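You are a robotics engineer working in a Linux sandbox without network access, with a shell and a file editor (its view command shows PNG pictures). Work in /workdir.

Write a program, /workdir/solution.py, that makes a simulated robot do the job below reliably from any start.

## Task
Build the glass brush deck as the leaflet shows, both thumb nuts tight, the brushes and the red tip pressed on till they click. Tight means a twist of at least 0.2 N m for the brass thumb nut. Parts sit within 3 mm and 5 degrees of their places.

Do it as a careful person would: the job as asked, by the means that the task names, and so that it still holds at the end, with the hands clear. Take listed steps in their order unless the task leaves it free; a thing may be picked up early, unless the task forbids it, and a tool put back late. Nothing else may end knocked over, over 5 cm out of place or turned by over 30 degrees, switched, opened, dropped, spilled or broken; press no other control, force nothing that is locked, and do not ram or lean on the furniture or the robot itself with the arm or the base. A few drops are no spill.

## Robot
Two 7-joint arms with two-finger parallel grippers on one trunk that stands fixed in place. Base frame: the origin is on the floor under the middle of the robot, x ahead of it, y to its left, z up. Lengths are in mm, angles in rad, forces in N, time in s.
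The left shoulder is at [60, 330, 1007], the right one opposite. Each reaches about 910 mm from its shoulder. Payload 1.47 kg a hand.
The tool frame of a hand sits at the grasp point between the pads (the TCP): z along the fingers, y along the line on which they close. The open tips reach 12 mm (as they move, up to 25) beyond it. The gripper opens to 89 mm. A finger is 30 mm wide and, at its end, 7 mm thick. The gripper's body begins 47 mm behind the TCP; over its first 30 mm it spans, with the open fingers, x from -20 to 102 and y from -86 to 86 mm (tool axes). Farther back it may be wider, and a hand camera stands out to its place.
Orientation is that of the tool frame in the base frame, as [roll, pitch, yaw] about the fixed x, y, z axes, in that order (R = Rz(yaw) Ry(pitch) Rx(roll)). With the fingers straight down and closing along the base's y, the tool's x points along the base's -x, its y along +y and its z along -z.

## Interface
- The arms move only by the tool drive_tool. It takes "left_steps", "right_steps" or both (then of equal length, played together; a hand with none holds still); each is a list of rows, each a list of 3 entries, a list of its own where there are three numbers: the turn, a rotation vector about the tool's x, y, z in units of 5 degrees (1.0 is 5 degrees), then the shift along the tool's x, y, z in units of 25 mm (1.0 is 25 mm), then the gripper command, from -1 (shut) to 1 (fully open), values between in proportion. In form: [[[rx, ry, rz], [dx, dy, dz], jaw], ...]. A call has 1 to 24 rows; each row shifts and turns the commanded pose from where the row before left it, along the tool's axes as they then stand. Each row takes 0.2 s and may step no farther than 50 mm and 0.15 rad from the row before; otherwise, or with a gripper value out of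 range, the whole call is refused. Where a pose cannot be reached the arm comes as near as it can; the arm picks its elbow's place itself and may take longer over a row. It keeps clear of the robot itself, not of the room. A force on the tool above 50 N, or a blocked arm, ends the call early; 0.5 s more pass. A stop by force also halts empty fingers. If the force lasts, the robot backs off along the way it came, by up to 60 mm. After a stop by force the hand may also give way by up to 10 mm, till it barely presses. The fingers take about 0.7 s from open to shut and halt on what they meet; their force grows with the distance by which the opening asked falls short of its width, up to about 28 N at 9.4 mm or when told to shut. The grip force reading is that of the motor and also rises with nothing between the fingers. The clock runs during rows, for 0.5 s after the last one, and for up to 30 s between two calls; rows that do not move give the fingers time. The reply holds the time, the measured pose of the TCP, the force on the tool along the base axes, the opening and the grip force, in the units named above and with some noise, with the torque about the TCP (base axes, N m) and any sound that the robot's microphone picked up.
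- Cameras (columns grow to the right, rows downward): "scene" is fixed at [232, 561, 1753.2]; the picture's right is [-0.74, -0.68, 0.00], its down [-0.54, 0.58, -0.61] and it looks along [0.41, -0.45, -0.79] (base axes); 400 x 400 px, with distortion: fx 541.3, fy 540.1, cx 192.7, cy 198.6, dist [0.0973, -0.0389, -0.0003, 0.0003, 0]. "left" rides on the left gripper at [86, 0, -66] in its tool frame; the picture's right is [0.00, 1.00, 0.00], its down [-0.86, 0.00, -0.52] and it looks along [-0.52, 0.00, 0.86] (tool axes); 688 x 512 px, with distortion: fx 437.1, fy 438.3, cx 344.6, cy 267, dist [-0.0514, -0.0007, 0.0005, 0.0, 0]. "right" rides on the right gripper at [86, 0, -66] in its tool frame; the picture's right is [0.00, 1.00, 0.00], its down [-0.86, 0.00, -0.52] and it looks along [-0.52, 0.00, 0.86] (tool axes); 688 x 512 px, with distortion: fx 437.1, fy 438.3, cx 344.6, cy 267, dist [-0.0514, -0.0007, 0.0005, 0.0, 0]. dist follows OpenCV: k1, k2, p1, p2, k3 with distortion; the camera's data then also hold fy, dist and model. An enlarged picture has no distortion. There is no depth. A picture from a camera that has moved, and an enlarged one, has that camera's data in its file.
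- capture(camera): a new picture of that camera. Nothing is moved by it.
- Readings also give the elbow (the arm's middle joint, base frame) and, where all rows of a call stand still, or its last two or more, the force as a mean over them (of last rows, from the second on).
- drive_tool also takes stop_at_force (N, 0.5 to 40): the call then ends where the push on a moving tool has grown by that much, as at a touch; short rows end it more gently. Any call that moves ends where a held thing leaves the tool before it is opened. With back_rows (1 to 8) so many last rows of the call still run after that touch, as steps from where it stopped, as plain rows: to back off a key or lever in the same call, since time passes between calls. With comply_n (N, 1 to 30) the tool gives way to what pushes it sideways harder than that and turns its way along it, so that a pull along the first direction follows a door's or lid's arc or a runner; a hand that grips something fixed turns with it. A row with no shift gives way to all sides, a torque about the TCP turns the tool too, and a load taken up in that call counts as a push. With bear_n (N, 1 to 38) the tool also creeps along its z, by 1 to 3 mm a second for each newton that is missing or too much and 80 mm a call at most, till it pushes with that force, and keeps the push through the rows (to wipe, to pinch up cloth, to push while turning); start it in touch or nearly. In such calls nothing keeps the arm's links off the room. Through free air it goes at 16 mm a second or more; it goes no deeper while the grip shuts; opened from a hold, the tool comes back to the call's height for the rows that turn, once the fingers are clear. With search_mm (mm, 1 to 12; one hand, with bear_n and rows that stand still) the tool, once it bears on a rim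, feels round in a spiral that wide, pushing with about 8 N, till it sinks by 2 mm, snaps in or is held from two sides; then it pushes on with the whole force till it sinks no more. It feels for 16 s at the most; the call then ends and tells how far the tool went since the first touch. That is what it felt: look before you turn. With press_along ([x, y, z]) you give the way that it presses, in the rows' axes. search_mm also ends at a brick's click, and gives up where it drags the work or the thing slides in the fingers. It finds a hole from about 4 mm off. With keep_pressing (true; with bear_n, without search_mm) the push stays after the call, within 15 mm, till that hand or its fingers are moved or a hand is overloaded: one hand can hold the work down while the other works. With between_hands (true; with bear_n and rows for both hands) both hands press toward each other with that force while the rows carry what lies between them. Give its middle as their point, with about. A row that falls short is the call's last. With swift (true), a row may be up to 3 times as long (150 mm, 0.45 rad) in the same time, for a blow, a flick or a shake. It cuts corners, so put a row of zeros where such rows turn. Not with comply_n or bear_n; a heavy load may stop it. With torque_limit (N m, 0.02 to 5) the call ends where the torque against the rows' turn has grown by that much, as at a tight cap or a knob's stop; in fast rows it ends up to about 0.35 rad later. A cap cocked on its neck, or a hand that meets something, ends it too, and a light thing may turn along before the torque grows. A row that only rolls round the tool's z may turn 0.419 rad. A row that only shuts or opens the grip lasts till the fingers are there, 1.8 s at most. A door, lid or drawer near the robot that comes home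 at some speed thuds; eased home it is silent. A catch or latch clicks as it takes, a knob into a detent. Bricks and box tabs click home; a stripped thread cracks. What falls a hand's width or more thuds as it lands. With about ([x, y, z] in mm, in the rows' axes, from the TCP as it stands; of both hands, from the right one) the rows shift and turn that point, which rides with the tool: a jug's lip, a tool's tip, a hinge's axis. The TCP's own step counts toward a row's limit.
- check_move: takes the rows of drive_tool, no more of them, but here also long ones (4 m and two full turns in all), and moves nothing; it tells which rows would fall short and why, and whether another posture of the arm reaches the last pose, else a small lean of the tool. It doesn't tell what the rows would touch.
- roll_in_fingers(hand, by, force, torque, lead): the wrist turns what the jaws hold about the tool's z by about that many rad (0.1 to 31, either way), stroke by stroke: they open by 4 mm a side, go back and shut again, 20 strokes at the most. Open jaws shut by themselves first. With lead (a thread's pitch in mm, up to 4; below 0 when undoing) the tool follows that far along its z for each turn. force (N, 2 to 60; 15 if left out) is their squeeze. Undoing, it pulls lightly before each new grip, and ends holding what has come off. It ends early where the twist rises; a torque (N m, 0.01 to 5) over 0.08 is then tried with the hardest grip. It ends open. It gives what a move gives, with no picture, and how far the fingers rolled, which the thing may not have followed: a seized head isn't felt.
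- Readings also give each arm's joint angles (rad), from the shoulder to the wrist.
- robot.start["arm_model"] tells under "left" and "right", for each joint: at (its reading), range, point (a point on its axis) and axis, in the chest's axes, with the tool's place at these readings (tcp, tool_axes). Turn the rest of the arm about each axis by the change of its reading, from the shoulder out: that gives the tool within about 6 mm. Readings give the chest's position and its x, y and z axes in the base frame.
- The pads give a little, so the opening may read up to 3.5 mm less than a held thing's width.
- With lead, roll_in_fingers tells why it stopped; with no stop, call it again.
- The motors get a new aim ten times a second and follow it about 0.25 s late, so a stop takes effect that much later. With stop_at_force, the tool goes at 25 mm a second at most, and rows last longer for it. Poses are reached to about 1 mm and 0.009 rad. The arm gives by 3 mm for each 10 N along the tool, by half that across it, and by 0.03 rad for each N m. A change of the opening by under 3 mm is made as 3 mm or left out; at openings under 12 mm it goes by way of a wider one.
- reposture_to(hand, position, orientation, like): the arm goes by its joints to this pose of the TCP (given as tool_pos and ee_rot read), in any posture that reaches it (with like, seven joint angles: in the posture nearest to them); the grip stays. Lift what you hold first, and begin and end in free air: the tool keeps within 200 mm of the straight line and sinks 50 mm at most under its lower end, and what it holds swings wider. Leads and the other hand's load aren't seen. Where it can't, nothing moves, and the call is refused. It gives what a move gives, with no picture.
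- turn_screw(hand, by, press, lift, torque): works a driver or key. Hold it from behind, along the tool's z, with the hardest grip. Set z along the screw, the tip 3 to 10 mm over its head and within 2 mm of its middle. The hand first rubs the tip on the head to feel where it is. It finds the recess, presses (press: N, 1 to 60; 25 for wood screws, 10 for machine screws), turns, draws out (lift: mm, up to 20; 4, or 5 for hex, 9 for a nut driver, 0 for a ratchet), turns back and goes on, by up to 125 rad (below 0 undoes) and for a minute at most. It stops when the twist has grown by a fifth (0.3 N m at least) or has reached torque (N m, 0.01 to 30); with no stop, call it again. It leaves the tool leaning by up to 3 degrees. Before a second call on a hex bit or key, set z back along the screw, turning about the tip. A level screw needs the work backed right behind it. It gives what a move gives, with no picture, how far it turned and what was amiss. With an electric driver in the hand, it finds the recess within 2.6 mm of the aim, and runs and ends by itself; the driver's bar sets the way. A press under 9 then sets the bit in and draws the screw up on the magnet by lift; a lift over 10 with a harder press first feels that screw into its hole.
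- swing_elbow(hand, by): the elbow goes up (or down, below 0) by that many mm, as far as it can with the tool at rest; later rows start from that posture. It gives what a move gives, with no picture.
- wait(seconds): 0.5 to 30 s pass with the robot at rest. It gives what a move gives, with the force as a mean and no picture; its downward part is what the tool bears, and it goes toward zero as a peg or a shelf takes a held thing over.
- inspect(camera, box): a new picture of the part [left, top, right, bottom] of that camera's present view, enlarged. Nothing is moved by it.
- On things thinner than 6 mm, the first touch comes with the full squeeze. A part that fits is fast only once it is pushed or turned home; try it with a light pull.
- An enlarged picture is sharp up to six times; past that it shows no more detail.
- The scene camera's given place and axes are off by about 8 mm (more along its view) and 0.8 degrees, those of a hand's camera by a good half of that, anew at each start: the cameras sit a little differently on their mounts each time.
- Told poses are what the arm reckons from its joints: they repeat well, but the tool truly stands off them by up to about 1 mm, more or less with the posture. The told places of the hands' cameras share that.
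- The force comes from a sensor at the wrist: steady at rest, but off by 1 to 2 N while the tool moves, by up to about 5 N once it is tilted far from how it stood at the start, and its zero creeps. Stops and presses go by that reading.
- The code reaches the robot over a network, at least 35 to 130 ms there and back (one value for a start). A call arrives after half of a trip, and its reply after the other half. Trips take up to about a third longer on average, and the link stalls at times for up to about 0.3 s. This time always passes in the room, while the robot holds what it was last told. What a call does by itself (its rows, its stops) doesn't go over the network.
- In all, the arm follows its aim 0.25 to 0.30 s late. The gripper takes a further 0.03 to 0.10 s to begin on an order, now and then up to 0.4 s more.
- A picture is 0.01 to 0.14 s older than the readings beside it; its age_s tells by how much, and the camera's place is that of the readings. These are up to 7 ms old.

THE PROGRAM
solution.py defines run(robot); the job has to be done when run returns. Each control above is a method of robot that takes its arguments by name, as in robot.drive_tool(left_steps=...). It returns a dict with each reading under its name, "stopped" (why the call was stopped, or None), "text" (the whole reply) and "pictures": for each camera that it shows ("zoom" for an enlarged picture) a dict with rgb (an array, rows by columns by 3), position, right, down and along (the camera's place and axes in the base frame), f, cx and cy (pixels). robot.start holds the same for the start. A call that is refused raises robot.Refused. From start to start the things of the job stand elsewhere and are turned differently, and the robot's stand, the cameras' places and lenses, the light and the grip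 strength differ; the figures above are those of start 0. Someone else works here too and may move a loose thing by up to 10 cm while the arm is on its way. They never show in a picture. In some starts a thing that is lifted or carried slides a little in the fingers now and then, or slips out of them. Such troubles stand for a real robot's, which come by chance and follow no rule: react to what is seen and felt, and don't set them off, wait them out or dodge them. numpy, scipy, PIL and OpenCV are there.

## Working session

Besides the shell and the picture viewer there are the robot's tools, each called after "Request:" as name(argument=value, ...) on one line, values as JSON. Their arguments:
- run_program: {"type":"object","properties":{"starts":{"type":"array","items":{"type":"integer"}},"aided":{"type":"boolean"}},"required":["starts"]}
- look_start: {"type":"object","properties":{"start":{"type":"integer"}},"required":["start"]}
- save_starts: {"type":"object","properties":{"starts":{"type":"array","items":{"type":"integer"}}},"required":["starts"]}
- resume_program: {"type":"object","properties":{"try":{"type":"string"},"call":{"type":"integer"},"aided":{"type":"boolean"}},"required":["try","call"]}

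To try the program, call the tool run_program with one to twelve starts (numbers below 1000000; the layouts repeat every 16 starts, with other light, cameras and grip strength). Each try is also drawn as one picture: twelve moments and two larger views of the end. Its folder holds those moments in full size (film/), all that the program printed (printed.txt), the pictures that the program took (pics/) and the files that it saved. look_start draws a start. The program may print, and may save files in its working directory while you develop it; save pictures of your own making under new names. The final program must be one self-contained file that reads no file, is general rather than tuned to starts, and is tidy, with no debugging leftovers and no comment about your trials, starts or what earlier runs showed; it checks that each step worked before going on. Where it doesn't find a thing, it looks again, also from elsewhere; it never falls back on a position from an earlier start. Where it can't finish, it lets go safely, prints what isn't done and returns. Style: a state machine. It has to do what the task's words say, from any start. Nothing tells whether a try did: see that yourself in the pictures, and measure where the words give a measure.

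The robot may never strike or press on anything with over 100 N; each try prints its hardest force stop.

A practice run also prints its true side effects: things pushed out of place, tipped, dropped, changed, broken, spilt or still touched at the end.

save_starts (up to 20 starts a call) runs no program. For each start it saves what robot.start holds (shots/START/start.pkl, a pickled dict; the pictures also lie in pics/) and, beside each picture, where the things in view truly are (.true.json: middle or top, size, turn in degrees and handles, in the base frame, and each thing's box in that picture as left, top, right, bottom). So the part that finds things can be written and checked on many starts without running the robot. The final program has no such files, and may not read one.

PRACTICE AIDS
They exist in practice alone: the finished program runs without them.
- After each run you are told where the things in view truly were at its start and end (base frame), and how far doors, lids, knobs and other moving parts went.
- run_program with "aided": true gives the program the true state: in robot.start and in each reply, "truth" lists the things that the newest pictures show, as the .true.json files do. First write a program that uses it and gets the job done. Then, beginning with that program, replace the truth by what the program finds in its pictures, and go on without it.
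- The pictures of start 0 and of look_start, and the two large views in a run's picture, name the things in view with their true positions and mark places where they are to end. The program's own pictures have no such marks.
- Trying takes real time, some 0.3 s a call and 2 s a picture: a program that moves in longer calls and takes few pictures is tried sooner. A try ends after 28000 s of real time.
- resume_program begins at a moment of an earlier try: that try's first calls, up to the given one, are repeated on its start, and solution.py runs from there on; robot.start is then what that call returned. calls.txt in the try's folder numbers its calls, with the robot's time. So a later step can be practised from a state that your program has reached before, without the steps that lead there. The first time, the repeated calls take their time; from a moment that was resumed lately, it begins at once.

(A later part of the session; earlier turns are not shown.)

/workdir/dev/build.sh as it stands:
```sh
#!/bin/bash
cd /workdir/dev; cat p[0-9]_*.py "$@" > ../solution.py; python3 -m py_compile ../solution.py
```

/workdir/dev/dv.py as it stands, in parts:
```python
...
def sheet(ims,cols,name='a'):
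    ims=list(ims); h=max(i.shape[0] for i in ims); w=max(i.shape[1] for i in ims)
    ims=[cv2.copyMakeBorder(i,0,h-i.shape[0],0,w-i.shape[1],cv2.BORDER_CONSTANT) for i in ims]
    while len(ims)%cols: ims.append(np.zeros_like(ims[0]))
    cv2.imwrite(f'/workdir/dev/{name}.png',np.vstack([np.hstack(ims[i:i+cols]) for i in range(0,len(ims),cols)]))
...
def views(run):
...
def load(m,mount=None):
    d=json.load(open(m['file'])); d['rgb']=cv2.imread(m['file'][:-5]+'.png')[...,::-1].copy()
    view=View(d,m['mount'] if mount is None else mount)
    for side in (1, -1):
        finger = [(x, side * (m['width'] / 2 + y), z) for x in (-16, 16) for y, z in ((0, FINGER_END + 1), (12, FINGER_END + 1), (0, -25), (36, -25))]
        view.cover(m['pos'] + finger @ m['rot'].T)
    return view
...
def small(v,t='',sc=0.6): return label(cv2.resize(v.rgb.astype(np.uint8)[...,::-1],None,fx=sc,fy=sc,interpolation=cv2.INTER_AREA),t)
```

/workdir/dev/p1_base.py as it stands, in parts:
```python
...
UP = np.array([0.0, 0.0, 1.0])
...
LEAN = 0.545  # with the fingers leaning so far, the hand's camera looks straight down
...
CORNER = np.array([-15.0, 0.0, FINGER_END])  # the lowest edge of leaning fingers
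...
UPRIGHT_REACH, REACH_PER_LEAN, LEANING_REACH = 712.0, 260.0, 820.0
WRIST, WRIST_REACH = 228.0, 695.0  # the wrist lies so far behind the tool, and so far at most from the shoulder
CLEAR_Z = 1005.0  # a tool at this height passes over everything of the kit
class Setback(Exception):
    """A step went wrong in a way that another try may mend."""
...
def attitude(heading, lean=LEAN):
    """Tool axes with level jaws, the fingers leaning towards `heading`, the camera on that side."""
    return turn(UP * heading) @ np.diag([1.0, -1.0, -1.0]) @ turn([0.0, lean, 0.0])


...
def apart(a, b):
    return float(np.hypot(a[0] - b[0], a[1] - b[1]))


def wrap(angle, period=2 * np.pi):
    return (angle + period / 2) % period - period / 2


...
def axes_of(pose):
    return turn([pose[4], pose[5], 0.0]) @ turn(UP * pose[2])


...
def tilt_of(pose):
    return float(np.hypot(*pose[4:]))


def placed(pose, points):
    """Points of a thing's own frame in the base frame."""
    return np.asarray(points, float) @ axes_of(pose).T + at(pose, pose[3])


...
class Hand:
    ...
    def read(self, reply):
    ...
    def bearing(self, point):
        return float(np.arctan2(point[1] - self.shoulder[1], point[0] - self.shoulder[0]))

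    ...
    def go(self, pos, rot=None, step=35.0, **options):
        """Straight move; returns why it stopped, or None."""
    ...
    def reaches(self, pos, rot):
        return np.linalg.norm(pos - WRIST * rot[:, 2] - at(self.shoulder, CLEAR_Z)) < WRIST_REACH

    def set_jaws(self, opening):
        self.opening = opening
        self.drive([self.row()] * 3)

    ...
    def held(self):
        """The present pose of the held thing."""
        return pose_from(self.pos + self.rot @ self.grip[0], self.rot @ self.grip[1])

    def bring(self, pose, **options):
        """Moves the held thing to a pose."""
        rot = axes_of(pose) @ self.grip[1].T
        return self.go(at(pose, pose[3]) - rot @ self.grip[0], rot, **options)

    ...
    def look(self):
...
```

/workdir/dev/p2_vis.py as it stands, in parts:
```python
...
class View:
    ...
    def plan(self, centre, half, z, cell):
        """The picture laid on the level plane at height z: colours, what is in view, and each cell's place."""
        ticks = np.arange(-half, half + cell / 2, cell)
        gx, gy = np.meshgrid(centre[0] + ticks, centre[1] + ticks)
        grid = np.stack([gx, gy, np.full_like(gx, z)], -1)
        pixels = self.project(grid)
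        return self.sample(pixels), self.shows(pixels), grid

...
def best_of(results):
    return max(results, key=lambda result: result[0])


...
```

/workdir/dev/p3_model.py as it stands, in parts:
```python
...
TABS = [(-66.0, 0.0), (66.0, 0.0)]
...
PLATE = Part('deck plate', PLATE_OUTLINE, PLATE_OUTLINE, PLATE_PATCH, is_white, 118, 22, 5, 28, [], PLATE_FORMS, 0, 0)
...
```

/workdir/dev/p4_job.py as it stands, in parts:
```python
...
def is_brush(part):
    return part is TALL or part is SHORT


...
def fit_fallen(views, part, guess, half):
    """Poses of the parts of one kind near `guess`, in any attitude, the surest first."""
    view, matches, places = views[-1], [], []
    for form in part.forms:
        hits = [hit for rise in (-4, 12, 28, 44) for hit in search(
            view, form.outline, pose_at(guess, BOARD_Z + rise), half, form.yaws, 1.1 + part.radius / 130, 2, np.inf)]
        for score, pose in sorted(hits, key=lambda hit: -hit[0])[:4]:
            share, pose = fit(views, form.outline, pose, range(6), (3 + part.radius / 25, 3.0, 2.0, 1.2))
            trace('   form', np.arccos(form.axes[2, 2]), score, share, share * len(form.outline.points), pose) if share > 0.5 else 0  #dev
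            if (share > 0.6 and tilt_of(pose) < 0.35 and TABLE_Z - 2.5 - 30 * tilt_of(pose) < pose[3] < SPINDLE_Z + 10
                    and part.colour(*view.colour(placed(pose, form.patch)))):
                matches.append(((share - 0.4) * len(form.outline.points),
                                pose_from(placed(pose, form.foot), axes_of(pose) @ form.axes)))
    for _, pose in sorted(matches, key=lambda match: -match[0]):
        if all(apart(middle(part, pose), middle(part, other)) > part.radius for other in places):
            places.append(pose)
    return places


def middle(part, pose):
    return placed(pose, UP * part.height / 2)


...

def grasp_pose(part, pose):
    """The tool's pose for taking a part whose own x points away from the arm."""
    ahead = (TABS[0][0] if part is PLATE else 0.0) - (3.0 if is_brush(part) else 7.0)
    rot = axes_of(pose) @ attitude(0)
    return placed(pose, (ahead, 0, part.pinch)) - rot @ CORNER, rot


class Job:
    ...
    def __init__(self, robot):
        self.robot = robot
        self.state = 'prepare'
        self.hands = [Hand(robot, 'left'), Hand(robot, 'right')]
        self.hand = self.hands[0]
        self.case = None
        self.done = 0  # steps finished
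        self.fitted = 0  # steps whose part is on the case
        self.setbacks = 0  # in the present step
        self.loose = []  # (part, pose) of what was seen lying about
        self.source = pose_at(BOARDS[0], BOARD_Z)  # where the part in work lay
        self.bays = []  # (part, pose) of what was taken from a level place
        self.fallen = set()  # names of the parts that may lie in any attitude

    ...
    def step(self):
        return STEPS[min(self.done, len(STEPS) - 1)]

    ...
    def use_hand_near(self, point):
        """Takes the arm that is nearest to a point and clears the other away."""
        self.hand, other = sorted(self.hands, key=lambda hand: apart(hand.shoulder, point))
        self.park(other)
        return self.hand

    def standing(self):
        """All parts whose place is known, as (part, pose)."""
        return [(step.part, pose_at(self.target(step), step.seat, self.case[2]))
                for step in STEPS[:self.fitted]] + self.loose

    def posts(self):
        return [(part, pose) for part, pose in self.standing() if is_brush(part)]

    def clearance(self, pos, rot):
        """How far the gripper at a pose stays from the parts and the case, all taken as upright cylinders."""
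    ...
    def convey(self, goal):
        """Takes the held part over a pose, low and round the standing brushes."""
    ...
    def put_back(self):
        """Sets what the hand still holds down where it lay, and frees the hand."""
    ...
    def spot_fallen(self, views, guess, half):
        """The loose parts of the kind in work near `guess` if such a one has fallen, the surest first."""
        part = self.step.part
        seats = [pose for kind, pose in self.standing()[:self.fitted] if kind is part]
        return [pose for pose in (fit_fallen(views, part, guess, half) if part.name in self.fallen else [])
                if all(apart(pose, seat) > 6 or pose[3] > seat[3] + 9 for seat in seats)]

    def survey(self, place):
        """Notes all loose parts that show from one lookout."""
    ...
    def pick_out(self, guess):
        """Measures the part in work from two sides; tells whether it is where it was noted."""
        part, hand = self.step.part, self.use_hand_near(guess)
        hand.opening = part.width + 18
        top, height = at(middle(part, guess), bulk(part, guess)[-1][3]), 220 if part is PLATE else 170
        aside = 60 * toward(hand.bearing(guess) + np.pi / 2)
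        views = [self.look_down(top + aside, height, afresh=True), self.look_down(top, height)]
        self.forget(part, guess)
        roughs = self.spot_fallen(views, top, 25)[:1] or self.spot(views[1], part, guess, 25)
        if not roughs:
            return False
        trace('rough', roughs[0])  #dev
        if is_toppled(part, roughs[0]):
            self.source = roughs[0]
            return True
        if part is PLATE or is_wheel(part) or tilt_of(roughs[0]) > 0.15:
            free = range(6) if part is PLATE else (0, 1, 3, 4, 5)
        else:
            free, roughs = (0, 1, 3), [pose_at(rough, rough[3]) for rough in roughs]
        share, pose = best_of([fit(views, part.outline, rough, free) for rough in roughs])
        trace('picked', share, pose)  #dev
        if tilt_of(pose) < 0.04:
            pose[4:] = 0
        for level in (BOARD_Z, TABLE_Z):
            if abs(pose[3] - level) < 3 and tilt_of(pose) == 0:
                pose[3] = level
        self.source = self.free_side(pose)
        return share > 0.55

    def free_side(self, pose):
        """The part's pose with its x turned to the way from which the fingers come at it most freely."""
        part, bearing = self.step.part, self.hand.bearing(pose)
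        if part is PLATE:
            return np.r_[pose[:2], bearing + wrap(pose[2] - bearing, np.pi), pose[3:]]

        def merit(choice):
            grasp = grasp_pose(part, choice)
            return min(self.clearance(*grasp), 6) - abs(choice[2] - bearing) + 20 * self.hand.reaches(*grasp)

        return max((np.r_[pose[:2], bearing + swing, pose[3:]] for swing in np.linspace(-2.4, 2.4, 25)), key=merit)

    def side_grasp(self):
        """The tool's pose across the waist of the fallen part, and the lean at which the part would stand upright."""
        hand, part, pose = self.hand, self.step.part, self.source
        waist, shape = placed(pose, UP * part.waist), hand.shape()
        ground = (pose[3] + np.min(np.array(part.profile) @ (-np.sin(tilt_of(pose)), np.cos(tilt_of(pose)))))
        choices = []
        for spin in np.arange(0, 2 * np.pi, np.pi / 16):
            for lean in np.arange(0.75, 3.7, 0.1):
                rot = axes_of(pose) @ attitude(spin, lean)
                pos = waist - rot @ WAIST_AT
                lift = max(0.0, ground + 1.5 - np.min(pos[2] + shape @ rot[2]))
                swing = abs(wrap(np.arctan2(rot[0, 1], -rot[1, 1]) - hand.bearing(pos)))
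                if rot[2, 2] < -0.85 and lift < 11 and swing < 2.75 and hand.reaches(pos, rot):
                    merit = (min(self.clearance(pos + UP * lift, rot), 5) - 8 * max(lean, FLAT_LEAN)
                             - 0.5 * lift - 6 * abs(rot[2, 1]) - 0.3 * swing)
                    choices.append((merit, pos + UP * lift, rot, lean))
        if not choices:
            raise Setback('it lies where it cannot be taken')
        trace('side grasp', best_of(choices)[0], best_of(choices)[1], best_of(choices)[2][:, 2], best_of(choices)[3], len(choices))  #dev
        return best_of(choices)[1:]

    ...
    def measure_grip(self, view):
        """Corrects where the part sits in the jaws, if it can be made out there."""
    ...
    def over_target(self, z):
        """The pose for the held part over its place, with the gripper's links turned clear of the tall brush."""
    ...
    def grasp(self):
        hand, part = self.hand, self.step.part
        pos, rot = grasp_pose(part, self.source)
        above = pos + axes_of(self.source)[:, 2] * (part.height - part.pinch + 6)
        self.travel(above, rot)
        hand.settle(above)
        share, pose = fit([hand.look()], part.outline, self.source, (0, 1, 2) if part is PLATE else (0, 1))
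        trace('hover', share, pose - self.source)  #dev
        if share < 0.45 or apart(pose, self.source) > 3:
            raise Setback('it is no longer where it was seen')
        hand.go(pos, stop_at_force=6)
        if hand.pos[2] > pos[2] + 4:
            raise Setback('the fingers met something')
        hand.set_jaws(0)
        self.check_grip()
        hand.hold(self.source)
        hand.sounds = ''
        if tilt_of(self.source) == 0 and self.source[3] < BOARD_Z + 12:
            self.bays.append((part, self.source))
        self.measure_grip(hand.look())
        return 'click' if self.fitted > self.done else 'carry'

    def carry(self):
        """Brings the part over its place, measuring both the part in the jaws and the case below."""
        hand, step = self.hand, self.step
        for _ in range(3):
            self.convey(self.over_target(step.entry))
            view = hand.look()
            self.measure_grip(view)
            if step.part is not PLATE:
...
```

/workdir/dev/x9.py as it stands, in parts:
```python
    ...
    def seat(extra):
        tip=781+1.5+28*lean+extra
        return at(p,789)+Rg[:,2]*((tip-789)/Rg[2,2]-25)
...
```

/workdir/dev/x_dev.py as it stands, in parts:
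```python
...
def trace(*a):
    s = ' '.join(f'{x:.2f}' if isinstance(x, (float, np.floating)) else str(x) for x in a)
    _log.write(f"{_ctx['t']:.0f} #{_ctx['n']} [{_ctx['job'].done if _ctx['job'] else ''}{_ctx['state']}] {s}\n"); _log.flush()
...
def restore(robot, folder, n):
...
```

```bash
cd /workdir/dev; cat > x_drop.py <<'E'

def drops(robot, folder, call, plan, read=False):
    job = restore(robot, folder, call)
    if read: job.hand.read(robot.start)
    carry = job.carry; ends = {}
    def fake():
        if not plan: return carry()
        f, tilt, side = plan.pop(0); hand = job.hand
        level = max(job.step.entry, 808) + 14
        start = ends.setdefault('start', job.bays[-1][1]); goal = job.over_target(level)
        hand.go(hand.pos + UP * (level + 5 - hand.held()[3]), step=25)
        mid = start + f * (goal - start); mid[3] = level; mid[4:] = 0; mid[2] = hand.bearing(mid); mid[0] += side
        if job.posts(): job.convey(mid)
        hand.bring(mid, step=25)
        if tilt: hand.go(hand.pos + UP * 10, attitude(hand.bearing(hand.pos), LEAN - tilt))
        trace('DROP', f, tilt, hand.held())
        hand.set_jaws(job.step.part.width + 20)
        hand.go(hand.pos + UP * 30, attitude(hand.bearing(hand.pos)))
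        job.setbacks = 0
        raise Setback('dropped')
    job.carry = fake
    adv = job.advance
    job.advance = lambda: (adv(), setattr(job, 'done', 14), None)[2]
    job.run()
E
cat > x23.py <<'E'
def run(robot):
    drops(robot, '030_start25', 112, [(0.2, 1.4, 40), (0.35, 1.1, 20), (0.7, 0, 0), (0.8, 0, 0), (0.92, 0, 0)])
E
./build.sh x_dev.py x_drop.py x23.py
cat > lg.sh <<'E'
#!/bin/bash
cut -c1-190 /workdir/runs/$1*/log.txt | grep -v '   form\|hover\|in hand\|\] case\|  spot\|in place 0.[0-4]' | sed -E 's/ +/ /g; s/(thumb|black|blue|deck|red)\[[^]]*\] ?//g' | ${2:-cat}
E
chmod +x lg.sh
```

```text
(no output)
```

Request:
resume_program(try="030_start25", call=112)

```text
start 25: the program ran to its end; ended at 672 s after 290 calls; force stops 0; side effects: none; picture: runs/044_start25/film.png
truly, at the start (base frame, mm): brush deck case middle [712.0, -47.0, 774.0], turned -96.0 degrees; orange drive wheel middle [663.0, 293.0, 758.0], turned -92.0 degrees; white drive wheel middle [666.0, 382.0, 758.0], turned -92.0 degrees; white drive wheel middle [661.0, 204.0, 758.0], turned -92.0 degrees; white drive wheel middle [588.0, 340.0, 758.0], turned -92.0 degrees; white drive wheel middle [585.0, 251.0, 758.0], turned -92.0 degrees; deck plate middle [783.0, 289.0, 767.0], turned -92.0 degrees; tall black glass brush middle [729.0, -264.0, 814.0], turned -87.0 degrees; short blue glass brush middle [647.0, -225.0, 799.0], turned -87.0 degrees; short blue glass brush middle [651.0, -313.0, 799.0], turned -87.0 degrees; short blue glass brush middle [655.0, -401.0, 799.0], turned -87.0 degrees; short blue glass brush middle [733.0, -354.0, 799.0], turned -87.0 degrees; red brush tip middle [571.0, -317.0, 760.0], turned -87.0 degrees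; brass thumb nut middle [568.0, -247.0, 756.0], turned -87.0 degrees; brass thumb nut middle [574.0, -386.0, 756.0], turned -87.0 degrees; brush board middle [706.0, -310.0, 753.0], turned -87.0 degrees
truly, at the end (base frame, mm): brush deck case middle [709.0, -47.0, 774.0], turned -97.0 degrees; orange drive wheel middle [709.0, -48.0, 768.0], turned -119.0 degrees; white drive wheel middle [666.0, 382.0, 758.0], turned -92.0 degrees; white drive wheel middle [757.0, -11.0, 768.0], turned -107.0 degrees; white drive wheel middle [743.0, -63.0, 778.0], turned 105.0 degrees; white drive wheel middle [673.0, -1.0, 768.0], turned -111.0 degrees; deck plate middle [783.0, 289.0, 767.0], turned -92.0 degrees; tall black glass brush middle [729.0, -264.0, 814.0], turned -87.0 degrees; short blue glass brush middle [647.0, -225.0, 799.0], turned -87.0 degrees; short blue glass brush middle [651.0, -313.0, 799.0], turned -87.0 degrees; short blue glass brush middle [655.0, -401.0, 799.0], turned -87.0 degrees; short blue glass brush middle [733.0, -354.0, 799.0], turned -87.0 degrees; red brush tip middle [571.0, -317.0, 760.0], turned -87.0 degrees; brass thumb nut middle [568.0, -247.0, 756.0], turned -87.0 degrees; brass thumb nut middle [574.0, -386.0, 756.0], turned -87.0 degrees; brush board middle [706.0, -310.0, 753.0], turned -87.0 degrees
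white wheel, carry: dropped
white wheel, carry: dropped
white wheel, carry: dropped
white wheel, carry: dropped
white wheel, carry: dropped
white wheel, grasp: the fingers met something
white wheel, grasp: the arm falls short
white wheel, grasp: the arm falls short
white wheel, grasp: the arm falls short
white wheel, grasp: the arm falls short
not done: white wheel
not done: white wheel
not done: deck plate
not done: thumb nut
not done: thumb nut
not done: tall black brush
not done: red tip
not done: short blue brush
not done: short blue brush
not done: short blue brush
not done: short blue brush
```

```bash
cd /workdir/dev; ./lg.sh 044 "head -70"
```

```text
152 #118 [3find] rough [588.57 338.68 0. 748.23 0. 0. ]
152 #118 [3find] picked 0.92 [588.57 338.78 0. 747.93 0.01 -0. ]
166 #130 [3carry] !! left [651.4 254.7 869. ] 22.10 {'left hand out of reach, approached as far as the arm can': 'row 9 (row 9: the arm is stretched; short by 1.0 mm and 0.122 rad)'}
166 #130 [3carry] DROP 0.20 1.40 [622.92 257.79 -0.13 840.84 0.13 0.99]
168 #131 [3carry] !! left [651.4 254.7 869.1] 42.10 {'heard': 'thud'}
170 #132 [3carry] SETBACK dropped
182 #142 [3recover] survey [651.6 254.2] white[667. 378. 752.] white[639. 254. 759.]T3.0 white[700. 285. 789.]T1.4
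198 #148 [3find] rough [638.37 254.78 -0.68 747.99 0. 0. ]
198 #148 [3find] picked 0.92 [638.39 254.79 -0.68 748.11 0.01 -0. ]
221 #162 [3carry] !! left [656.6 189.3 869. ] 21.60 {'left hand out of reach, approached as far as the arm can': 'row 9 (row 9: the arm is stretched; short by 2.0 mm and 0.122 rad)'}
221 #162 [3carry] DROP 0.35 1.10 [629.68 194.88 -0.23 840.2 0.22 0.91]
223 #163 [3carry] !! left [656.7 189.3 869.3] 42.10 {'heard': 'thud'}
225 #164 [3carry] SETBACK dropped
236 #174 [3recover] survey [656.9 189.5] white[700. 285. 789.]T1.4 white[667. 378. 751.] white[638. 193. 760.]T3.1
252 #180 [3find] rough [638.08 193.3 -1.24 747.94 -0. 0.01]
252 #180 [3find] picked 0.92 [638.11 193.29 -1.24 748.07 0.01 -0. ]
268 #189 [3carry] DROP 0.70 0 [701.77 35.5 -0.43 822.42 -0. -0. ]
270 #191 [3carry] SETBACK dropped
280 #201 [3recover] survey [695. 39.5] white[700. 285. 789.]T1.4 white[667. 378. 751.] white[696. 30. 784.]T0.6
295 #207 [3find] rough [695.75 30.35 -2.74 782.58 0.41 -0.49]
295 #207 [3find] picked 0.73 [695.79 30.3 -2.74 783.27 0.41 -0.49]
317 #217 [3carry] DROP 0.80 0 [718.48 -7.52 -0.48 822.46 -0. -0. ]
319 #219 [3carry] SETBACK dropped
332 #230 [3recover] survey [712.2 -3.5] white[700. 285. 789.]T1.4 white[667. 378. 751.] white[717. -6. 773.]T0.2
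348 #236 [3find] rough [717.62 -5.57 -1.79 770.88 0.21 -0.07]
348 #236 [3find] picked 0.81 [717.54 -5.46 -1.79 771.6 0.22 -0.06]
370 #250 [3carry] DROP 0.92 0 [736.62 -60.12 0.38 821.05 -0. 0. ]
372 #252 [3carry] SETBACK dropped
381 #262 [3recover] survey [731.3 -63.5] white[700. 285. 789.]T1.4 white[667. 378. 751.] white[741. -61. 769.]T0.4 white[757. -10. 771.]T3.1
398 #268 [3find] rough [740.48 -60.79 -0.09 768.22 0.11 0.38]
398 #268 [3find] picked 0.85 [740.48 -60.73 -0.09 769. 0.12 0.39]
412 #276 [3grasp] SETBACK the fingers met something
421 #286 [3recover] survey [757.5 -69.6] white[700. 285. 789.]T1.4 white[667. 378. 751.] white[740. -61. 770.]T0.4 white[758. -10. 771.]T3.1
439 #292 [3find] rough [740.27 -60.9 -0.3 767.92 0.11 0.38]
439 #292 [3find] picked 0.86 [740.27 -60.76 -0.3 768.81 0.12 0.39]
452 #298 [3grasp] SETBACK the arm falls short
464 #310 [3recover] survey [757.8 -70.6] white[700. 285. 789.]T1.4 white[667. 378. 751.] white[755. -12. 771.]T2.9 white[783. -72. 789.]T1.6 white[ 743. -128. 843.]T1.8
494 #318 [3find] survey [755.35 -11.77] white[700. 285. 789.]T1.4 white[667. 378. 751.] white[ 743. -128. 843.]T1.8 white[738. -61. 768.]T0.4
513 #326 [3find] rough [737.55 -61.67 -0.41 768.45 0.12 0.37]
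513 #326 [3find] picked 0.86 [737.54 -61.55 -0.41 769.29 0.13 0.39]
522 #327 [3grasp] !! right [733.8 -69. 878.8] 39.50 {'right hand out of reach, approached as far as the arm can': 'row 10 (row 10: the arm is stretched; short by 6.0 mm and 0.122 rad)'}
523 #328 [3grasp] !! right [734. -69. 878.7] 39.50 {'right hand out of reach, approached as far as the arm can': 'row 1 (row 1: the arm is stretched; short by 10.0 mm and 0.122 rad)'}
524 #329 [3grasp] !! right [735.2 -68.6 873.1] 39.50 {'right hand out of reach, approached as far as the arm can': 'row 1 (row 1: the arm is stretched; short by 25.0 mm and 0.0 rad)'}
524 #330 [3grasp] !! right [734.9 -68.4 868.8] 39.50 {'right hand out of reach, approached as far as the arm can': 'row 1 (row 1: the arm is stretched; short by 16.0 mm and 0.0 rad)'}
526 #331 [3grasp] !! right [736.7 -68.6 861.2] 39.50 {'right hand out of reach, approached as far as the arm can': 'row 1 (row 1: the arm is stretched; short by 10.0 mm and 0.0 rad)'}
527 #332 [3grasp] !! right [737.3 -68.4 856.6] 39.50 {'right hand out of reach, approached as far as the arm can': 'row 1 (row 1: the arm is stretched; short by 28.0 mm and 0.0 rad)'}
527 #332 [3grasp] SETBACK the arm falls short
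530 #334 [3recover] !! right [735.8 -68.5 879.2] 55.60 {'right hand out of reach, approached as far as the arm can': 'row 1 (row 1: the arm is stretched; short by 9.0 mm and 0.0 rad)'}
531 #335 [3recover] !! right [735.5 -70.2 889.3] 55.60 {'right hand out of reach, approached as far as the arm can': 'row 1 (row 1: the arm is stretched; short by 7.0 mm and 0.0 rad)'}
539 #344 [3recover] survey [737.3 -68.4] white[700. 285. 789.]T1.4 white[667. 378. 751.] white[ 743. -128. 843.]T1.8 white[780. -72. 805.]T1.7
565 #354 [3find] survey [780.5 -71.81] white[700. 285. 789.]T1.4 white[667. 378. 751.] white[ 743. -128. 843.]T1.8 white[738. -62. 770.]T0.4
584 #360 [3find] rough [737.62 -61.62 -0.36 767.61 0.12 0.37]
584 #360 [3find] picked 0.85 [737.61 -61.46 -0.36 768.51 0.13 0.38]
593 #361 [3grasp] !! right [733.8 -68.9 880.2] 39.50 {'right hand out of reach, approached as far as the arm can': 'row 10 (row 10: the arm is stretched; short by 6.0 mm and 0.122 rad)'}
594 #362 [3grasp] !! right [734.1 -68.8 879.6] 39.50 {'right hand out of reach, approached as far as the arm can': 'row 1 (row 1: the arm is stretched; short by 10.0 mm and 0.122 rad)'}
595 #363 [3grasp] !! right [735.4 -68.3 869.5] 39.50 {'right hand out of reach, approached as far as the arm can': 'row 1 (row 1: the arm is stretched; short by 22.0 mm and 0.0 rad)'}
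596 #364 [3grasp] !! right [736.1 -68.2 864.9] 39.50 {'right hand out of reach, approached as far as the arm can': 'row 1 (row 1: the arm is stretched; short by 14.0 mm and 0.0 rad)'}
596 #365 [3grasp] !! right [736.4 -68.8 860.8] 39.50 {'right hand out of reach, approached as far as the arm can': 'row 1 (row 1: the arm is stretched; short by 31.0 mm and 0.0 rad)'}
597 #366 [3grasp] !! right [737.3 -68.3 856.7] 39.50 {'right hand out of reach, approached as far as the arm can': 'row 1 (row 1: the arm is stretched; short by 29.0 mm and 0.0 rad)'}
597 #366 [3grasp] SETBACK the arm falls short
600 #368 [3recover] !! right [735.7 -69.7 865.7] 55.60 {'right hand out of reach, approached as far as the arm can': 'row 1 (row 1: the arm is stretched; short by 20.0 mm and 0.0 rad)'}
601 #369 [3recover] !! right [734.3 -69.7 891.9] 55.60 {'right hand out of reach, approached as far as the arm can': 'row 2 (row 2: the arm is stretched; short by 26.0 mm and 0.0 rad)'}
609 #378 [3recover] survey [737.3 -68.3] white[700. 285. 789.]T1.4 white[667. 378. 751.] white[ 743. -128. 843.]T1.8 white[781. -64. 809.]T1.7
632 #386 [3find] survey [781.16 -64.21] white[700. 285. 789.]T1.4 white[667. 378. 751.] white[ 743. -128. 843.]T1.8 white[738. -61. 770.]T0.4 white[757. -12. 771.]T2.9
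650 #392 [3find] rough [737.44 -61.61 -0.54 768.31 0.12 0.37]
650 #392 [3find] picked 0.86 [737.44 -61.5 -0.54 769.07 0.13 0.38]
660 #393 [3grasp] !! right [730.7 -70. 884.9] 39.50 {'right hand out of reach, approached as far as the arm can': 'row 10 (row 10: the arm is stretched; short by 5.0 mm and 0.122 rad)'}
661 #394 [3grasp] !! right [730.1 -70.7 885.1] 39.50 {'right hand out of reach, approached as far as the arm can': 'row 1 (row 1: the arm is stretched; short by 8.0 mm and 0.122 rad)'}
662 #395 [3grasp] !! right [730.1 -70.5 880.5] 39.50 {'right hand out of reach, approached as far as the arm can': 'row 1 (row 1: the arm is stretched; short by 20.0 mm and 0.0 rad)'}
663 #396 [3grasp] !! right [731. -70.3 875.7] 39.50 {'right hand out of reach, approached as far as the arm can': 'row 1 (row 1: the arm is stretched; short by 20.0 mm and 0.0 rad)'}
```

```bash
cd /workdir/dev; grep -h "   form" ../runs/044_start25/log.txt ../runs/041_start48/log.txt | awk '$7>0.6' | sed -E 's/ +/ /g' | grep "#142 \|#148 \|#262 \|#310 \|#344 \|#113 \|#119 " | cut -c1-110; python3 - <<'E'
from dv import *
vs=[m for m in views('044_start25') if m['n'] in (142,174,207,236,268,275,310,274)]
sheet([small(load(m),m['n'],0.62) for m in vs][:6],3)
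E
```

```text
182 #142 [3recover] form 0.00 0.81 0.73 155.00 [638.33 254.52 0.01 750.9 0.01 0.04]
182 #142 [3recover] form 0.00 0.74 0.71 152.00 [638.33 254.52 0.01 750.91 0.01 0.04]
182 #142 [3recover] form 0.35 0.78 0.64 147.00 [640.26 249.43 5.05 743.47 -0.28 -0.09]
182 #142 [3recover] form 1.57 0.68 0.61 46.00 [713.75 284.76 -0.04 762.46 -0.01 -0.15]
182 #142 [3recover] form 2.55 0.92 0.82 170.00 [631.07 253.64 0.24 738.66 -0.09 0.56]
182 #142 [3recover] form 2.55 0.89 0.83 172.00 [630.98 254. 0.18 739.05 -0.06 0.57]
182 #142 [3recover] form 2.55 0.88 0.83 172.00 [630.96 254.14 0.15 738.8 -0.04 0.57]
182 #142 [3recover] form 3.14 0.97 0.61 110.00 [637.1 247.63 -0.1 739.83 -0.33 0.08]
182 #142 [3recover] form 3.14 0.94 0.82 147.00 [636.74 255.06 0.08 739.6 0.03 0.11]
182 #142 [3recover] form 3.14 0.89 0.81 145.00 [636.66 255.02 0.11 739.69 0.03 0.11]
198 #148 [3find] form 0.00 0.87 0.82 175.23 [638.39 254.76 -0.02 747.95 0. 0. ]
198 #148 [3find] form 0.00 0.82 0.83 176.80 [638.39 254.75 0.25 747.94 0. 0. ]
198 #148 [3find] form 0.35 0.77 0.83 190.80 [643.22 250.89 5.61 740.8 -0.22 -0.27]
381 #262 [3recover] form 0.00 0.61 0.61 130.00 [761.04 -8.15 -0.07 745.44 -0. -0.15]
381 #262 [3recover] form 0.00 0.60 0.63 134.00 [745.15 -62.21 0.16 742.49 0.03 0.2 ]
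381 #262 [3recover] form 0.35 0.79 0.87 201.00 [743.48 -61.25 6.03 760.19 0.03 0.04]
381 #262 [3recover] form 0.35 0.70 0.66 153.00 [756.01 -25.75 -0.36 828.75 -0.31 -0.22]
381 #262 [3recover] form 0.70 0.67 0.73 180.00 [750.05 -61.92 6.18 749.63 0.01 -0.25]
381 #262 [3recover] form 0.70 0.63 0.86 213.00 [750.77 -66.09 5.87 753.86 -0.17 -0.26]
381 #262 [3recover] form 1.57 0.60 0.68 52.00 [778.25 -48.23 3.07 783.11 0.32 -0.17]
381 #262 [3recover] form 3.14 0.71 0.83 149.00 [756.73 -10.87 0.23 751.32 -0.06 0.04]
464 #310 [3recover] form 0.00 0.70 0.68 144.00 [738.25 -61.84 -0.1 739.32 0.08 0.27]
464 #310 [3recover] form 0.00 0.65 0.86 183.00 [737.53 -61.59 0.16 770.72 0.12 0.38]
464 #310 [3recover] form 0.35 0.84 0.87 200.00 [740.38 -62.86 5.91 760.62 -0. 0.05]
464 #310 [3recover] form 0.35 0.82 0.87 200.00 [740.77 -58.92 0.21 760.94 0.21 0.02]
464 #310 [3recover] form 0.35 0.72 0.85 197.00 [740.04 -63.63 5.79 760.68 -0.04 0.06]
464 #310 [3recover] form 0.70 0.62 0.76 187.00 [748.62 -59.75 6.28 754.1 0.13 -0.31]
464 #310 [3recover] form 0.70 0.55 0.76 188.00 [748.24 -54.67 0.28 755.08 0.33 -0.29]
464 #310 [3recover] form 1.57 0.60 0.62 47.00 [774.18 -71.01 3.01 759.92 -0.02 -0.04]
464 #310 [3recover] form 1.57 0.59 0.62 47.00 [ 740.36 -124.52 1.43 812.93 -0.2 0.13]
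464 #310 [3recover] form 2.55 0.71 0.62 128.00 [752.58 -10.93 1.88 731.33 -0.34 -0. ]
464 #310 [3recover] form 3.14 0.69 0.66 118.00 [752.13 -15.87 -0.1 751.95 -0.21 0.16]
539 #344 [3recover] form 0.00 0.66 0.74 158.00 [672.73 -1.49 -0.37 761.74 -0.01 0.03]
539 #344 [3recover] form 0.00 0.61 0.75 160.00 [672.71 -1.46 0.39 761.66 -0.01 0.03]
539 #344 [3recover] form 0.35 0.82 0.87 201.00 [740.55 -62.17 -0.26 760.03 0.04 0.03]
539 #344 [3recover] form 0.35 0.80 0.87 200.00 [740.35 -62.63 5.96 760.18 0.02 0.04]
539 #344 [3recover] form 0.35 0.72 0.87 202.00 [740.5 -62.21 -0.26 760.16 0.04 0.03]
539 #344 [3recover] form 0.70 0.64 0.70 173.00 [747.14 -60.86 6.28 751.63 0.09 -0.27]
539 #344 [3recover] form 1.57 0.59 0.66 50.00 [772.33 -81.31 2.98 775.38 -0.42 -0.06]
539 #344 [3recover] form 1.57 0.58 0.64 49.00 [774. -73.7 3. 775.5 -0.11 -0.12]
539 #344 [3recover] form 1.57 0.58 0.70 53.00 [772.26 -79.82 2.98 772.05 -0.38 -0.05]
539 #344 [3recover] form 3.14 0.73 0.63 112.00 [673.72 -2.66 -0.31 749.57 -0.15 -0.12]
539 #344 [3recover] form 3.14 0.67 0.62 111.00 [673.56 -2.56 -0.02 749.11 -0.15 -0.12]
150 #113 [2recover] form 1.57 0.83 1.00 76.00 [585.77 249.85 4.73 749.51 0. -0.01]
150 #113 [2recover] form 1.57 0.81 1.00 76.00 [585.74 249.85 4.73 749.51 0. -0.01]
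150 #113 [2recover] form 1.57 0.73 1.00 76.00 [585.77 249.85 4.73 749.53 0. -0.01]
150 #113 [2recover] form 1.57 0.57 1.00 76.00 [585.67 249.85 4.73 749.53 0. -0.01]
169 #119 [2find] form 1.57 0.87 0.81 61.58 [585.96 250.46 4.73 746.87 0.01 -0.01]
224 #142 [2find] form 0.00 0.88 0.88 186.51 [587.15 240.21 -0.08 748.57 0. 0.01]
224 #142 [2find] form 0.00 0.83 0.88 187.59 [587.15 240.22 -0.16 748.58 0. 0.01]
224 #142 [2find] form 0.35 0.78 0.65 149.50 [592.53 238.31 5.92 740.88 -0.11 -0.3 ]
```

View /workdir/dev/a.png

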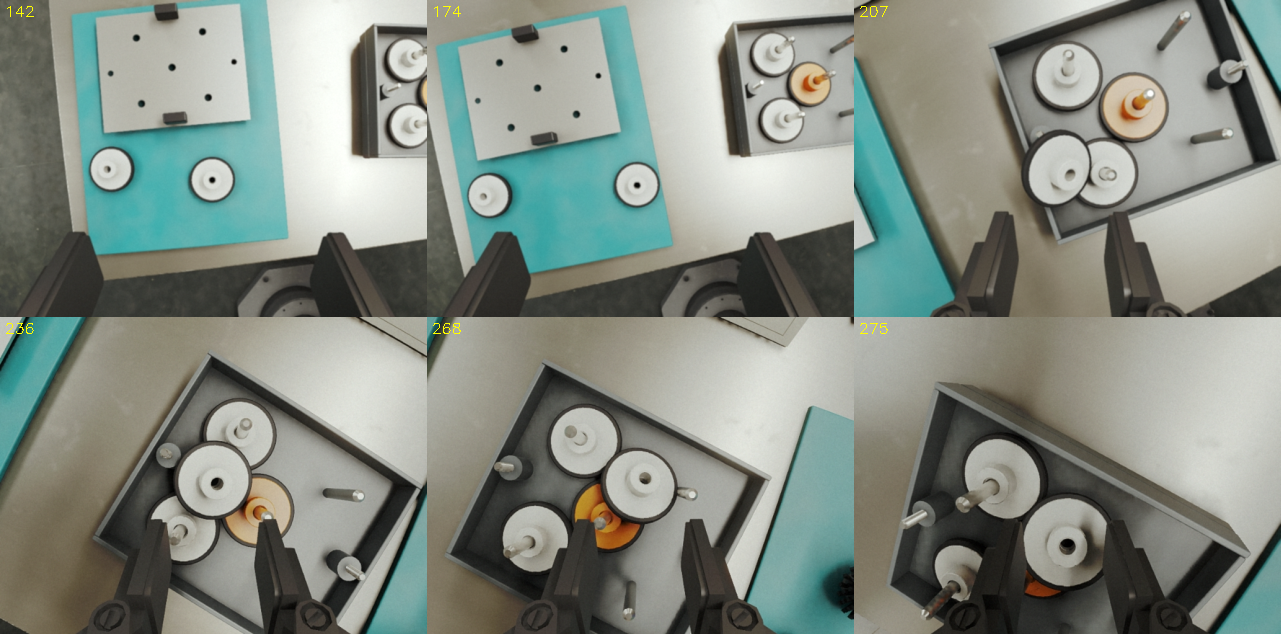

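```bash
cd /workdir/dev; cat t20.py; python3 - <<'E'
s=open('p4_job.py').read()
s=s.replace('''def grasp_pose(part, pose):
    """The tool's pose for taking a part whose own x points away from the arm."""
    ahead = (TABS[0][0] if part is PLATE else 0.0) - (3.0 if is_brush(part) else 7.0)
    rot = axes_of(pose) @ attitude(0)
    return placed(pose, (ahead, 0, part.pinch)) - rot @ CORNER, rot
''','''def grasp_pose(part, pose, lean):
    """For taking a part whose own x points away from the arm: the tool's place over it and on it, and its axes."""
    ahead = (TABS[0][0] if part is PLATE else 0.0) - (3.0 if is_brush(part) else 7.0)
    rot = axes_of(pose) @ attitude(0, lean)
    return *(placed(pose, [(ahead, 0, part.height + 6), (ahead, 0, part.pinch)]) - rot @ CORNER), rot
''')
s=s.replace("        self.source = self.free_side(pose)\n        return share > 0.55","        self.source = pose\n        return share > 0.55")
a=s.index("    def free_side(self, pose):"); b=s.index("    def side_grasp(self):")
s=s[:a]+'''    def free_side(self):
        """The part's pose with its x turned to the way from which the fingers come at it best, and their lean."""
        hand, part, pose = self.hand, self.step.part, self.source
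        bearing, choices = hand.bearing(pose), []
        for swing in [wrap(pose[2] - bearing, np.pi)] if part is PLATE else np.linspace(-2.4, 2.4, 25):
            for lean in (LEAN, 0.3, 0.8, 1.0) if tilt_of(pose) and part is not PLATE else (LEAN,):
                choice = np.r_[pose[:2], bearing + swing, pose[3:]]
                above, pos, rot = grasp_pose(part, choice, lean)
                room = min(self.clearance(above, rot), self.clearance(pos, rot), 6)
                choices.append((room + 20 * hand.reaches(pos, rot) - abs(swing) - 4 * abs(lean - LEAN), choice, lean))
        trace('free side', *best_of(choices)) if best_of(choices)[0] < 25.9 else 0  #dev
        return best_of(choices)[1:]

'''+s[b:]
s=s.replace("""        pos, rot = grasp_pose(part, self.source)
        above = pos + axes_of(self.source)[:, 2] * (part.height - part.pinch + 6)
""","""        lean = LEAN
        if self.fitted == self.done:
            self.source, lean = self.free_side()
        above, pos, rot = grasp_pose(part, self.source, lean)
""")
s=s.replace("""        self.measure_grip(hand.look())
        return 'click' if self.fitted > self.done else 'carry'
""","""        self.measure_grip(hand.look())
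        return 'click' if self.fitted > self.done else 'carry' if lean == LEAN else 'regrip'

    def regrip(self):
        \"\"\"Sets a part that had to be taken askew down level, to be taken afresh.\"\"\"
        self.setbacks += 0.5
        self.put_back()
        self.survey(self.bays[-1][1])
        return 'find'
""")
s=s.replace("if (share > 0.6 and tilt_of(pose) < 0.35","if (share > 0.7 and tilt_of(pose) < 0.35")
s=s.replace("""        seats = [pose for kind, pose in self.standing()[:self.fitted] if kind is part]
        return [pose for pose in (fit_fallen(views, part, guess, half) if part.name in self.fallen else [])
                if all(apart(pose, seat) > 6 or pose[3] > seat[3] + 9 for seat in seats)]
""","""        seats = [middle(part, pose) for kind, pose in self.standing()[:self.fitted] if kind is part]
        return [pose for pose in (fit_fallen(views, part, guess, half) if part.name in self.fallen else [])
                if all(apart(middle(part, pose), seat) > 8 or middle(part, pose)[2] > seat[2] + 9 for seat in seats)]
""")
open('p4_job.py','w').write(s)
s=open('p1_base.py').read()
s=s.replace("WRIST, WRIST_REACH = 228.0, 695.0","WRIST, WRIST_REACH = 228.0, 675.0")
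open('p1_base.py','w').write(s)
E
grep -n "reaches" p4_job.py | cut -c1-140
```

```text
from dv import *
import dv,sys
from multiprocessing import Pool
def job(a):
    r,i=a
    vs=views(r); m0,m1=vs[i],vs[i+1]; part=STEPS[m1['done']].part
    src=vs[i+2]['source']; rows=[]
    dv.trace=lambda *a: rows.append(a)
    res=fit_fallen([load(m0),load(m1)],part,src,25)
    ev={}
    for _,tilt,score,share,n,pose in rows:
        if tilt_of(pose)<0.35: ev[round(tilt,1)]=max(ev.get(round(tilt,1),0),round(n/share*(share-0.4)))
    return r,part.name,[(round(e),(p-src)[[0,1,3,4,5]].round(2)) for e,p in res],ev
if __name__=='__main__':
    cv2.setNumThreads(1)
    jobs=[]
    for r in ['035_start%d'%k for k in (39,40,42,43,44,45,46,47,49,50)]:
        vs=views(r)
        for i in range(len(vs)-2):
            if [v['state'] for v in vs[i:i+3]]==['find','find','grasp'] and vs[i]['done'] in (0,2,6,7): jobs.append((r,i))
    with Pool(os.cpu_count()) as p:
        for x in p.map(job,jobs): print(*x)
335:                choices.append((room + 20 * hand.reaches(pos, rot) - abs(swing) - 4 * abs(lean - LEAN), choice, lean))
351:                if rot[2, 2] < -0.85 and lift < 11 and swing < 2.75 and hand.reaches(pos, rot):
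368:                    room = min(self.clearance(pos, rot), 8) + 50 * hand.reaches(pos, rot)
```

```bash
cd /workdir/dev; python3 - <<'E'
s=open('p4_job.py').read()
s=s.replace("""        part, hand = self.step.part, self.use_hand_near(guess)
        hand.opening = part.width + 18
""","""        part = self.step.part
        home = self.bays[-1][1] if self.bays and part.name in self.fallen else guess
        hand = self.use_hand_near(0.7 * guess + 0.3 * home)
        hand.opening = part.width + 18
""")
open('p4_job.py','w').write(s)
s=open('t20.py').read()
s=s.replace("[(round(e),(p-src)[[0,1,3,4,5]].round(2)) for e,p in res]","[(p-src)[[0,1,3,4,5]].round(1) for p in res]")
s=s.replace("if tilt_of(pose)<0.35:","if tilt_of(pose)<0.35 and share>0.7 and pose[3]>737.5-30*tilt_of(pose):")
s=s.replace("(0,2,6,7)","(0,2,6,7,9)")
open('t20.py','w').write(s)
E
time python3 t20.py | sed -E 's/np.float64|array//g; s/ +/ /g' | cut -c9-170
cat > x24.py <<'E'
def run(robot):
    job = restore(robot, '044_start25', 252)
    job.hand.read(robot.start)
    adv = job.advance
    job.advance = lambda: (adv(), setattr(job, 'done', 14), None)[2]
    job.run()
E
./build.sh x_dev.py x24.py
```

```text
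t39 orange wheel [([-0. , -0. , -0.7, 0. , 0. ])] {(0.0): 109, (0.4): 120}
t39 white wheel [([-0.1, -0. , -1.1, -0. , 0. ])] {(0.0): 98, (0.4): 110}
t39 thumb nut [([-0.1, -0.1, -0.2, -0. , 0. ])] {(0.0): 50}
t39 thumb nut [([-1.2, -0.3, -0.9, -0. , 0.1])] {(0.0): 48, (0.4): 50}
t39 red tip [([-0.2, 0.1, 13.5, -0. , -0.1])] {(0.0): 20}
t40 orange wheel [([-0.1, -0.1, -0.4, 0. , 0. ])] {(0.0): 104, (0.4): 108}
t40 white wheel [([-0. , -0.1, -0.5, -0. , 0. ])] {(0.0): 104, (0.4): 110}
t40 thumb nut [([-0.1, 0.8, 0.2, 0.1, 0. ])] {(0.0): 50, (0.4): 53}
t40 thumb nut [([ 0.1, 0. , 0.2, -0. , -0. ])] {(0.0): 48, (0.4): 43}
t40 red tip [([-0.3, 0.2, 14. , -0.1, -0.1])] {(0.0): 17}
t42 orange wheel [([-0. , -0. , -0.2, 0. , 0. ])] {(0.0): 110, (0.4): 118}
t42 white wheel [([-0. , -0. , 0.2, 0. , 0. ])] {(0.0): 99, (0.4): 107, (3.1): 79}
t42 thumb nut [([ 0. , -0. , 0.7, -0. , -0. ])] {(0.0): 50}
t42 thumb nut [([ 0.8, -1.1, -0.4, -0.1, -0.1])] {(0.0): 49, (0.4): 50}
t42 red tip [([-0. , 0.2, 14.3, -0. , -0. ])] {(0.0): 19}
t43 orange wheel [([ 0. , -0.1, -0.2, -0. , 0. ])] {(0.0): 101, (0.4): 100}
t43 white wheel [([-0. , -0.1, -0.4, -0. , 0. ])] {(0.0): 92, (0.4): 88, (3.1): 82}
t43 thumb nut [([-1. , 0.1, 0.2, -0. , 0.1])] {(0.0): 47, (0.4): 51}
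t43 thumb nut [([ 0.6, -1. , -1. , -0.1, -0. ])] {(0.0): 47, (0.4): 48}
t43 red tip [([-0.1, 0.1, 14.1, 0. , -0.1])] {(0.0): 21}
t44 orange wheel [([-0., -0., 0., 0., 0.])] {(0.0): 108, (0.4): 114}
t44 white wheel [([-0. , -0.1, -1.1, -0. , 0. ])] {(0.0): 66}
t44 thumb nut [([-1. , -0.3, 0.1, -0. , 0.1])] {(0.0): 50, (0.4): 52}
t44 thumb nut [([-1. , 0.1, 0.3, 0. , 0.1])] {(0.0): 47, (0.4): 52}
t44 red tip [([-0.2, 0.1, 14. , -0. , -0.1])] {(0.0): 20}
t45 orange wheel [([-0. , -0.1, -0.2, -0. , 0. ])] {(0.0): 104}
t45 white wheel [([-0. , -0. , -0.7, -0. , 0. ])] {(0.0): 93}
t45 thumb nut [([-1.3, -0.5, 0.6, -0. , 0.1])] {(0.0): 49, (0.4): 51}
t45 thumb nut [([-1.2, -0. , -0.4, -0. , 0.1])] {(0.0): 48, (0.4): 51}
t45 thumb nut [([ 0.5, -1. , -1.1, -0.1, -0. ])] {(0.0): 48, (0.4): 49}
t45 red tip [([-0.2, 0. , 13.4, -0. , -0.1])] {(0.0): 19}
t46 orange wheel [([ 0. , -0.1, -0.4, -0. , 0. ])] {(0.0): 110}
t46 orange wheel [([-0. , -0.1, -0. , -0. , 0. ])] {(0.0): 107, (0.4): 110}
t46 white wheel [([-0. , -0.1, -0.1, -0. , 0. ])] {(0.0): 108, (0.4): 110}
t46 thumb nut [([ 0.1, -0.3, -1.1, -0. , -0. ])] {(0.0): 49}
t46 thumb nut [([ 0.9, -0.5, -0.1, -0. , -0.1])] {(0.0): 47, (0.4): 50}
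t46 red tip [([-0.1, 0.4, 13.7, -0.2, -0.1])] {(0.0): 18}
t47 orange wheel [([-0.1, 0. , -0.7, 0. , 0. ])] {(0.0): 87, (0.4): 96}
t47 white wheel [([-0. , -0. , 1.2, -0. , 0. ])] {(0.0): 99, (0.4): 98}
t47 thumb nut [([-0.1, -0.1, 0.2, -0. , 0. ])] {(0.0): 50}
t47 thumb nut [([-1.3, -0.1, 1.1, -0. , 0.1])] {(0.0): 47, (0.4): 51}
t47 red tip [([-0. , 0.1, 14.4, -0. , -0.1])] {(0.0): 18}
t49 orange wheel [([-0.5, 0.5, 3.1, -0. , 0. ])] {(0.0): 75, (3.1): 67}
t49 white wheel [([0., 0., 2., 0., 0.])] {(0.0): 100, (0.4): 102, (3.1): 78}
t49 thumb nut [([ 0.2, -0.4, 0.3, -0. , -0. ])] {(0.0): 50}
t49 thumb nut [([ 1.1, -0.2, -0.4, -0. , -0.1])] {(0.0): 48, (0.4): 52}
t49 red tip [([-0.3, 0.1, 13.9, -0. , -0.1])] {(0.0): 18}
t50 orange wheel [([-0. , -0. , 1.4, 0. , -0. ])] {(0.0): 95, (0.4): 91}
t50 white wheel [([-0. , -0. , 1.4, 0. , 0. ])] {(0.0): 89, (0.4): 88, (3.1): 78}
t50 thumb nut [([-1.3, -0.6, -1. , -0. , 0.1])] {(0.0): 49, (0.4): 52}
t50 thumb nut [([-1.5, -0. , 0.3, -0. , 0.1])] {(0.0): 47, (0.4): 52}
t50 red tip [([-0.1, 0.1, 13.2, -0. , -0.1])] {(0.0): 19}
real	2m49.154s
user	5m6.318s
sys	0m0.353s
```

Request:
resume_program(try="044_start25", call=252)

```text
start 25: the program ran to its end; ended at 462 s after 43 calls; force stops 0; side effects: none; picture: runs/045_start25/film.png
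truly, at the start (base frame, mm): brush deck case middle [712.0, -47.0, 774.0], turned -96.0 degrees; orange drive wheel middle [663.0, 293.0, 758.0], turned -92.0 degrees; white drive wheel middle [666.0, 382.0, 758.0], turned -92.0 degrees; white drive wheel middle [661.0, 204.0, 758.0], turned -92.0 degrees; white drive wheel middle [588.0, 340.0, 758.0], turned -92.0 degrees; white drive wheel middle [585.0, 251.0, 758.0], turned -92.0 degrees; deck plate middle [783.0, 289.0, 767.0], turned -92.0 degrees; tall black glass brush middle [729.0, -264.0, 814.0], turned -87.0 degrees; short blue glass brush middle [647.0, -225.0, 799.0], turned -87.0 degrees; short blue glass brush middle [651.0, -313.0, 799.0], turned -87.0 degrees; short blue glass brush middle [655.0, -401.0, 799.0], turned -87.0 degrees; short blue glass brush middle [733.0, -354.0, 799.0], turned -87.0 degrees; red brush tip middle [571.0, -317.0, 760.0], turned -87.0 degrees; brass thumb nut middle [568.0, -247.0, 756.0], turned -87.0 degrees; brass thumb nut middle [574.0, -386.0, 756.0], turned -87.0 degrees; brush board middle [706.0, -310.0, 753.0], turned -87.0 degrees
truly, at the end (base frame, mm): brush deck case middle [712.0, -46.0, 774.0], turned -96.0 degrees; orange drive wheel middle [712.0, -47.0, 768.0], turned -118.0 degrees; white drive wheel middle [749.0, -93.0, 768.0], turned -128.0 degrees; white drive wheel middle [758.0, -9.0, 768.0], turned -106.0 degrees; white drive wheel middle [684.0, 36.0, 785.0], turned -130.0 degrees; white drive wheel middle [675.0, 0.0, 768.0], turned -106.0 degrees; deck plate middle [783.0, 289.0, 767.0], turned -92.0 degrees; tall black glass brush middle [729.0, -264.0, 814.0], turned -87.0 degrees; short blue glass brush middle [647.0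, -225.0, 799.0], turned -87.0 degrees; short blue glass brush middle [651.0, -313.0, 799.0], turned -87.0 degrees; short blue glass brush middle [655.0, -401.0, 799.0], turned -87.0 degrees; short blue glass brush middle [733.0, -354.0, 799.0], turned -87.0 degrees; red brush tip middle [571.0, -317.0, 760.0], turned -87.0 degrees; brass thumb nut middle [568.0, -247.0, 756.0], turned -87.0 degrees; brass thumb nut middle [574.0, -386.0, 756.0], turned -87.0 degrees; brush board middle [706.0, -310.0, 753.0], turned -87.0 degrees
truly, parts that move: brown carton left wall turns from 90 (shut) to 0 (open) degrees: 2 at the start, 2 to 2 on the way, 2 at the end; brown carton left bottom flap turns from 90 (shut) to 0 (open) degrees: 0 at the start, 0 to 0 on the way, 0 at the end
```

```bash
cd /workdir/dev; ./lg.sh 045 "head -40"
```

```text
385 #262 [3recover] survey [731.3 -63.7] white[700. 285. 789.]T1.4 white[667. 378. 751.]
414 #271 [3find] survey [699.72 285.35] white[667. 379. 753.]
432 #277 [3find] rough [667.05 380.7 0.21 748.02 0. 0. ]
432 #277 [3find] picked 0.93 [667.05 380.73 0.21 748.22 0.01 0. ]
458 #291 [3insert] lower [750.35 -94.75 -0.55 758.5 0. -0. ] 758 [0.1 0.2 2. ]
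462 #295 [3release] in place 0.82 [ 0.11 -0.1 ] 1.00 [197.46 199.81 194.25]
```

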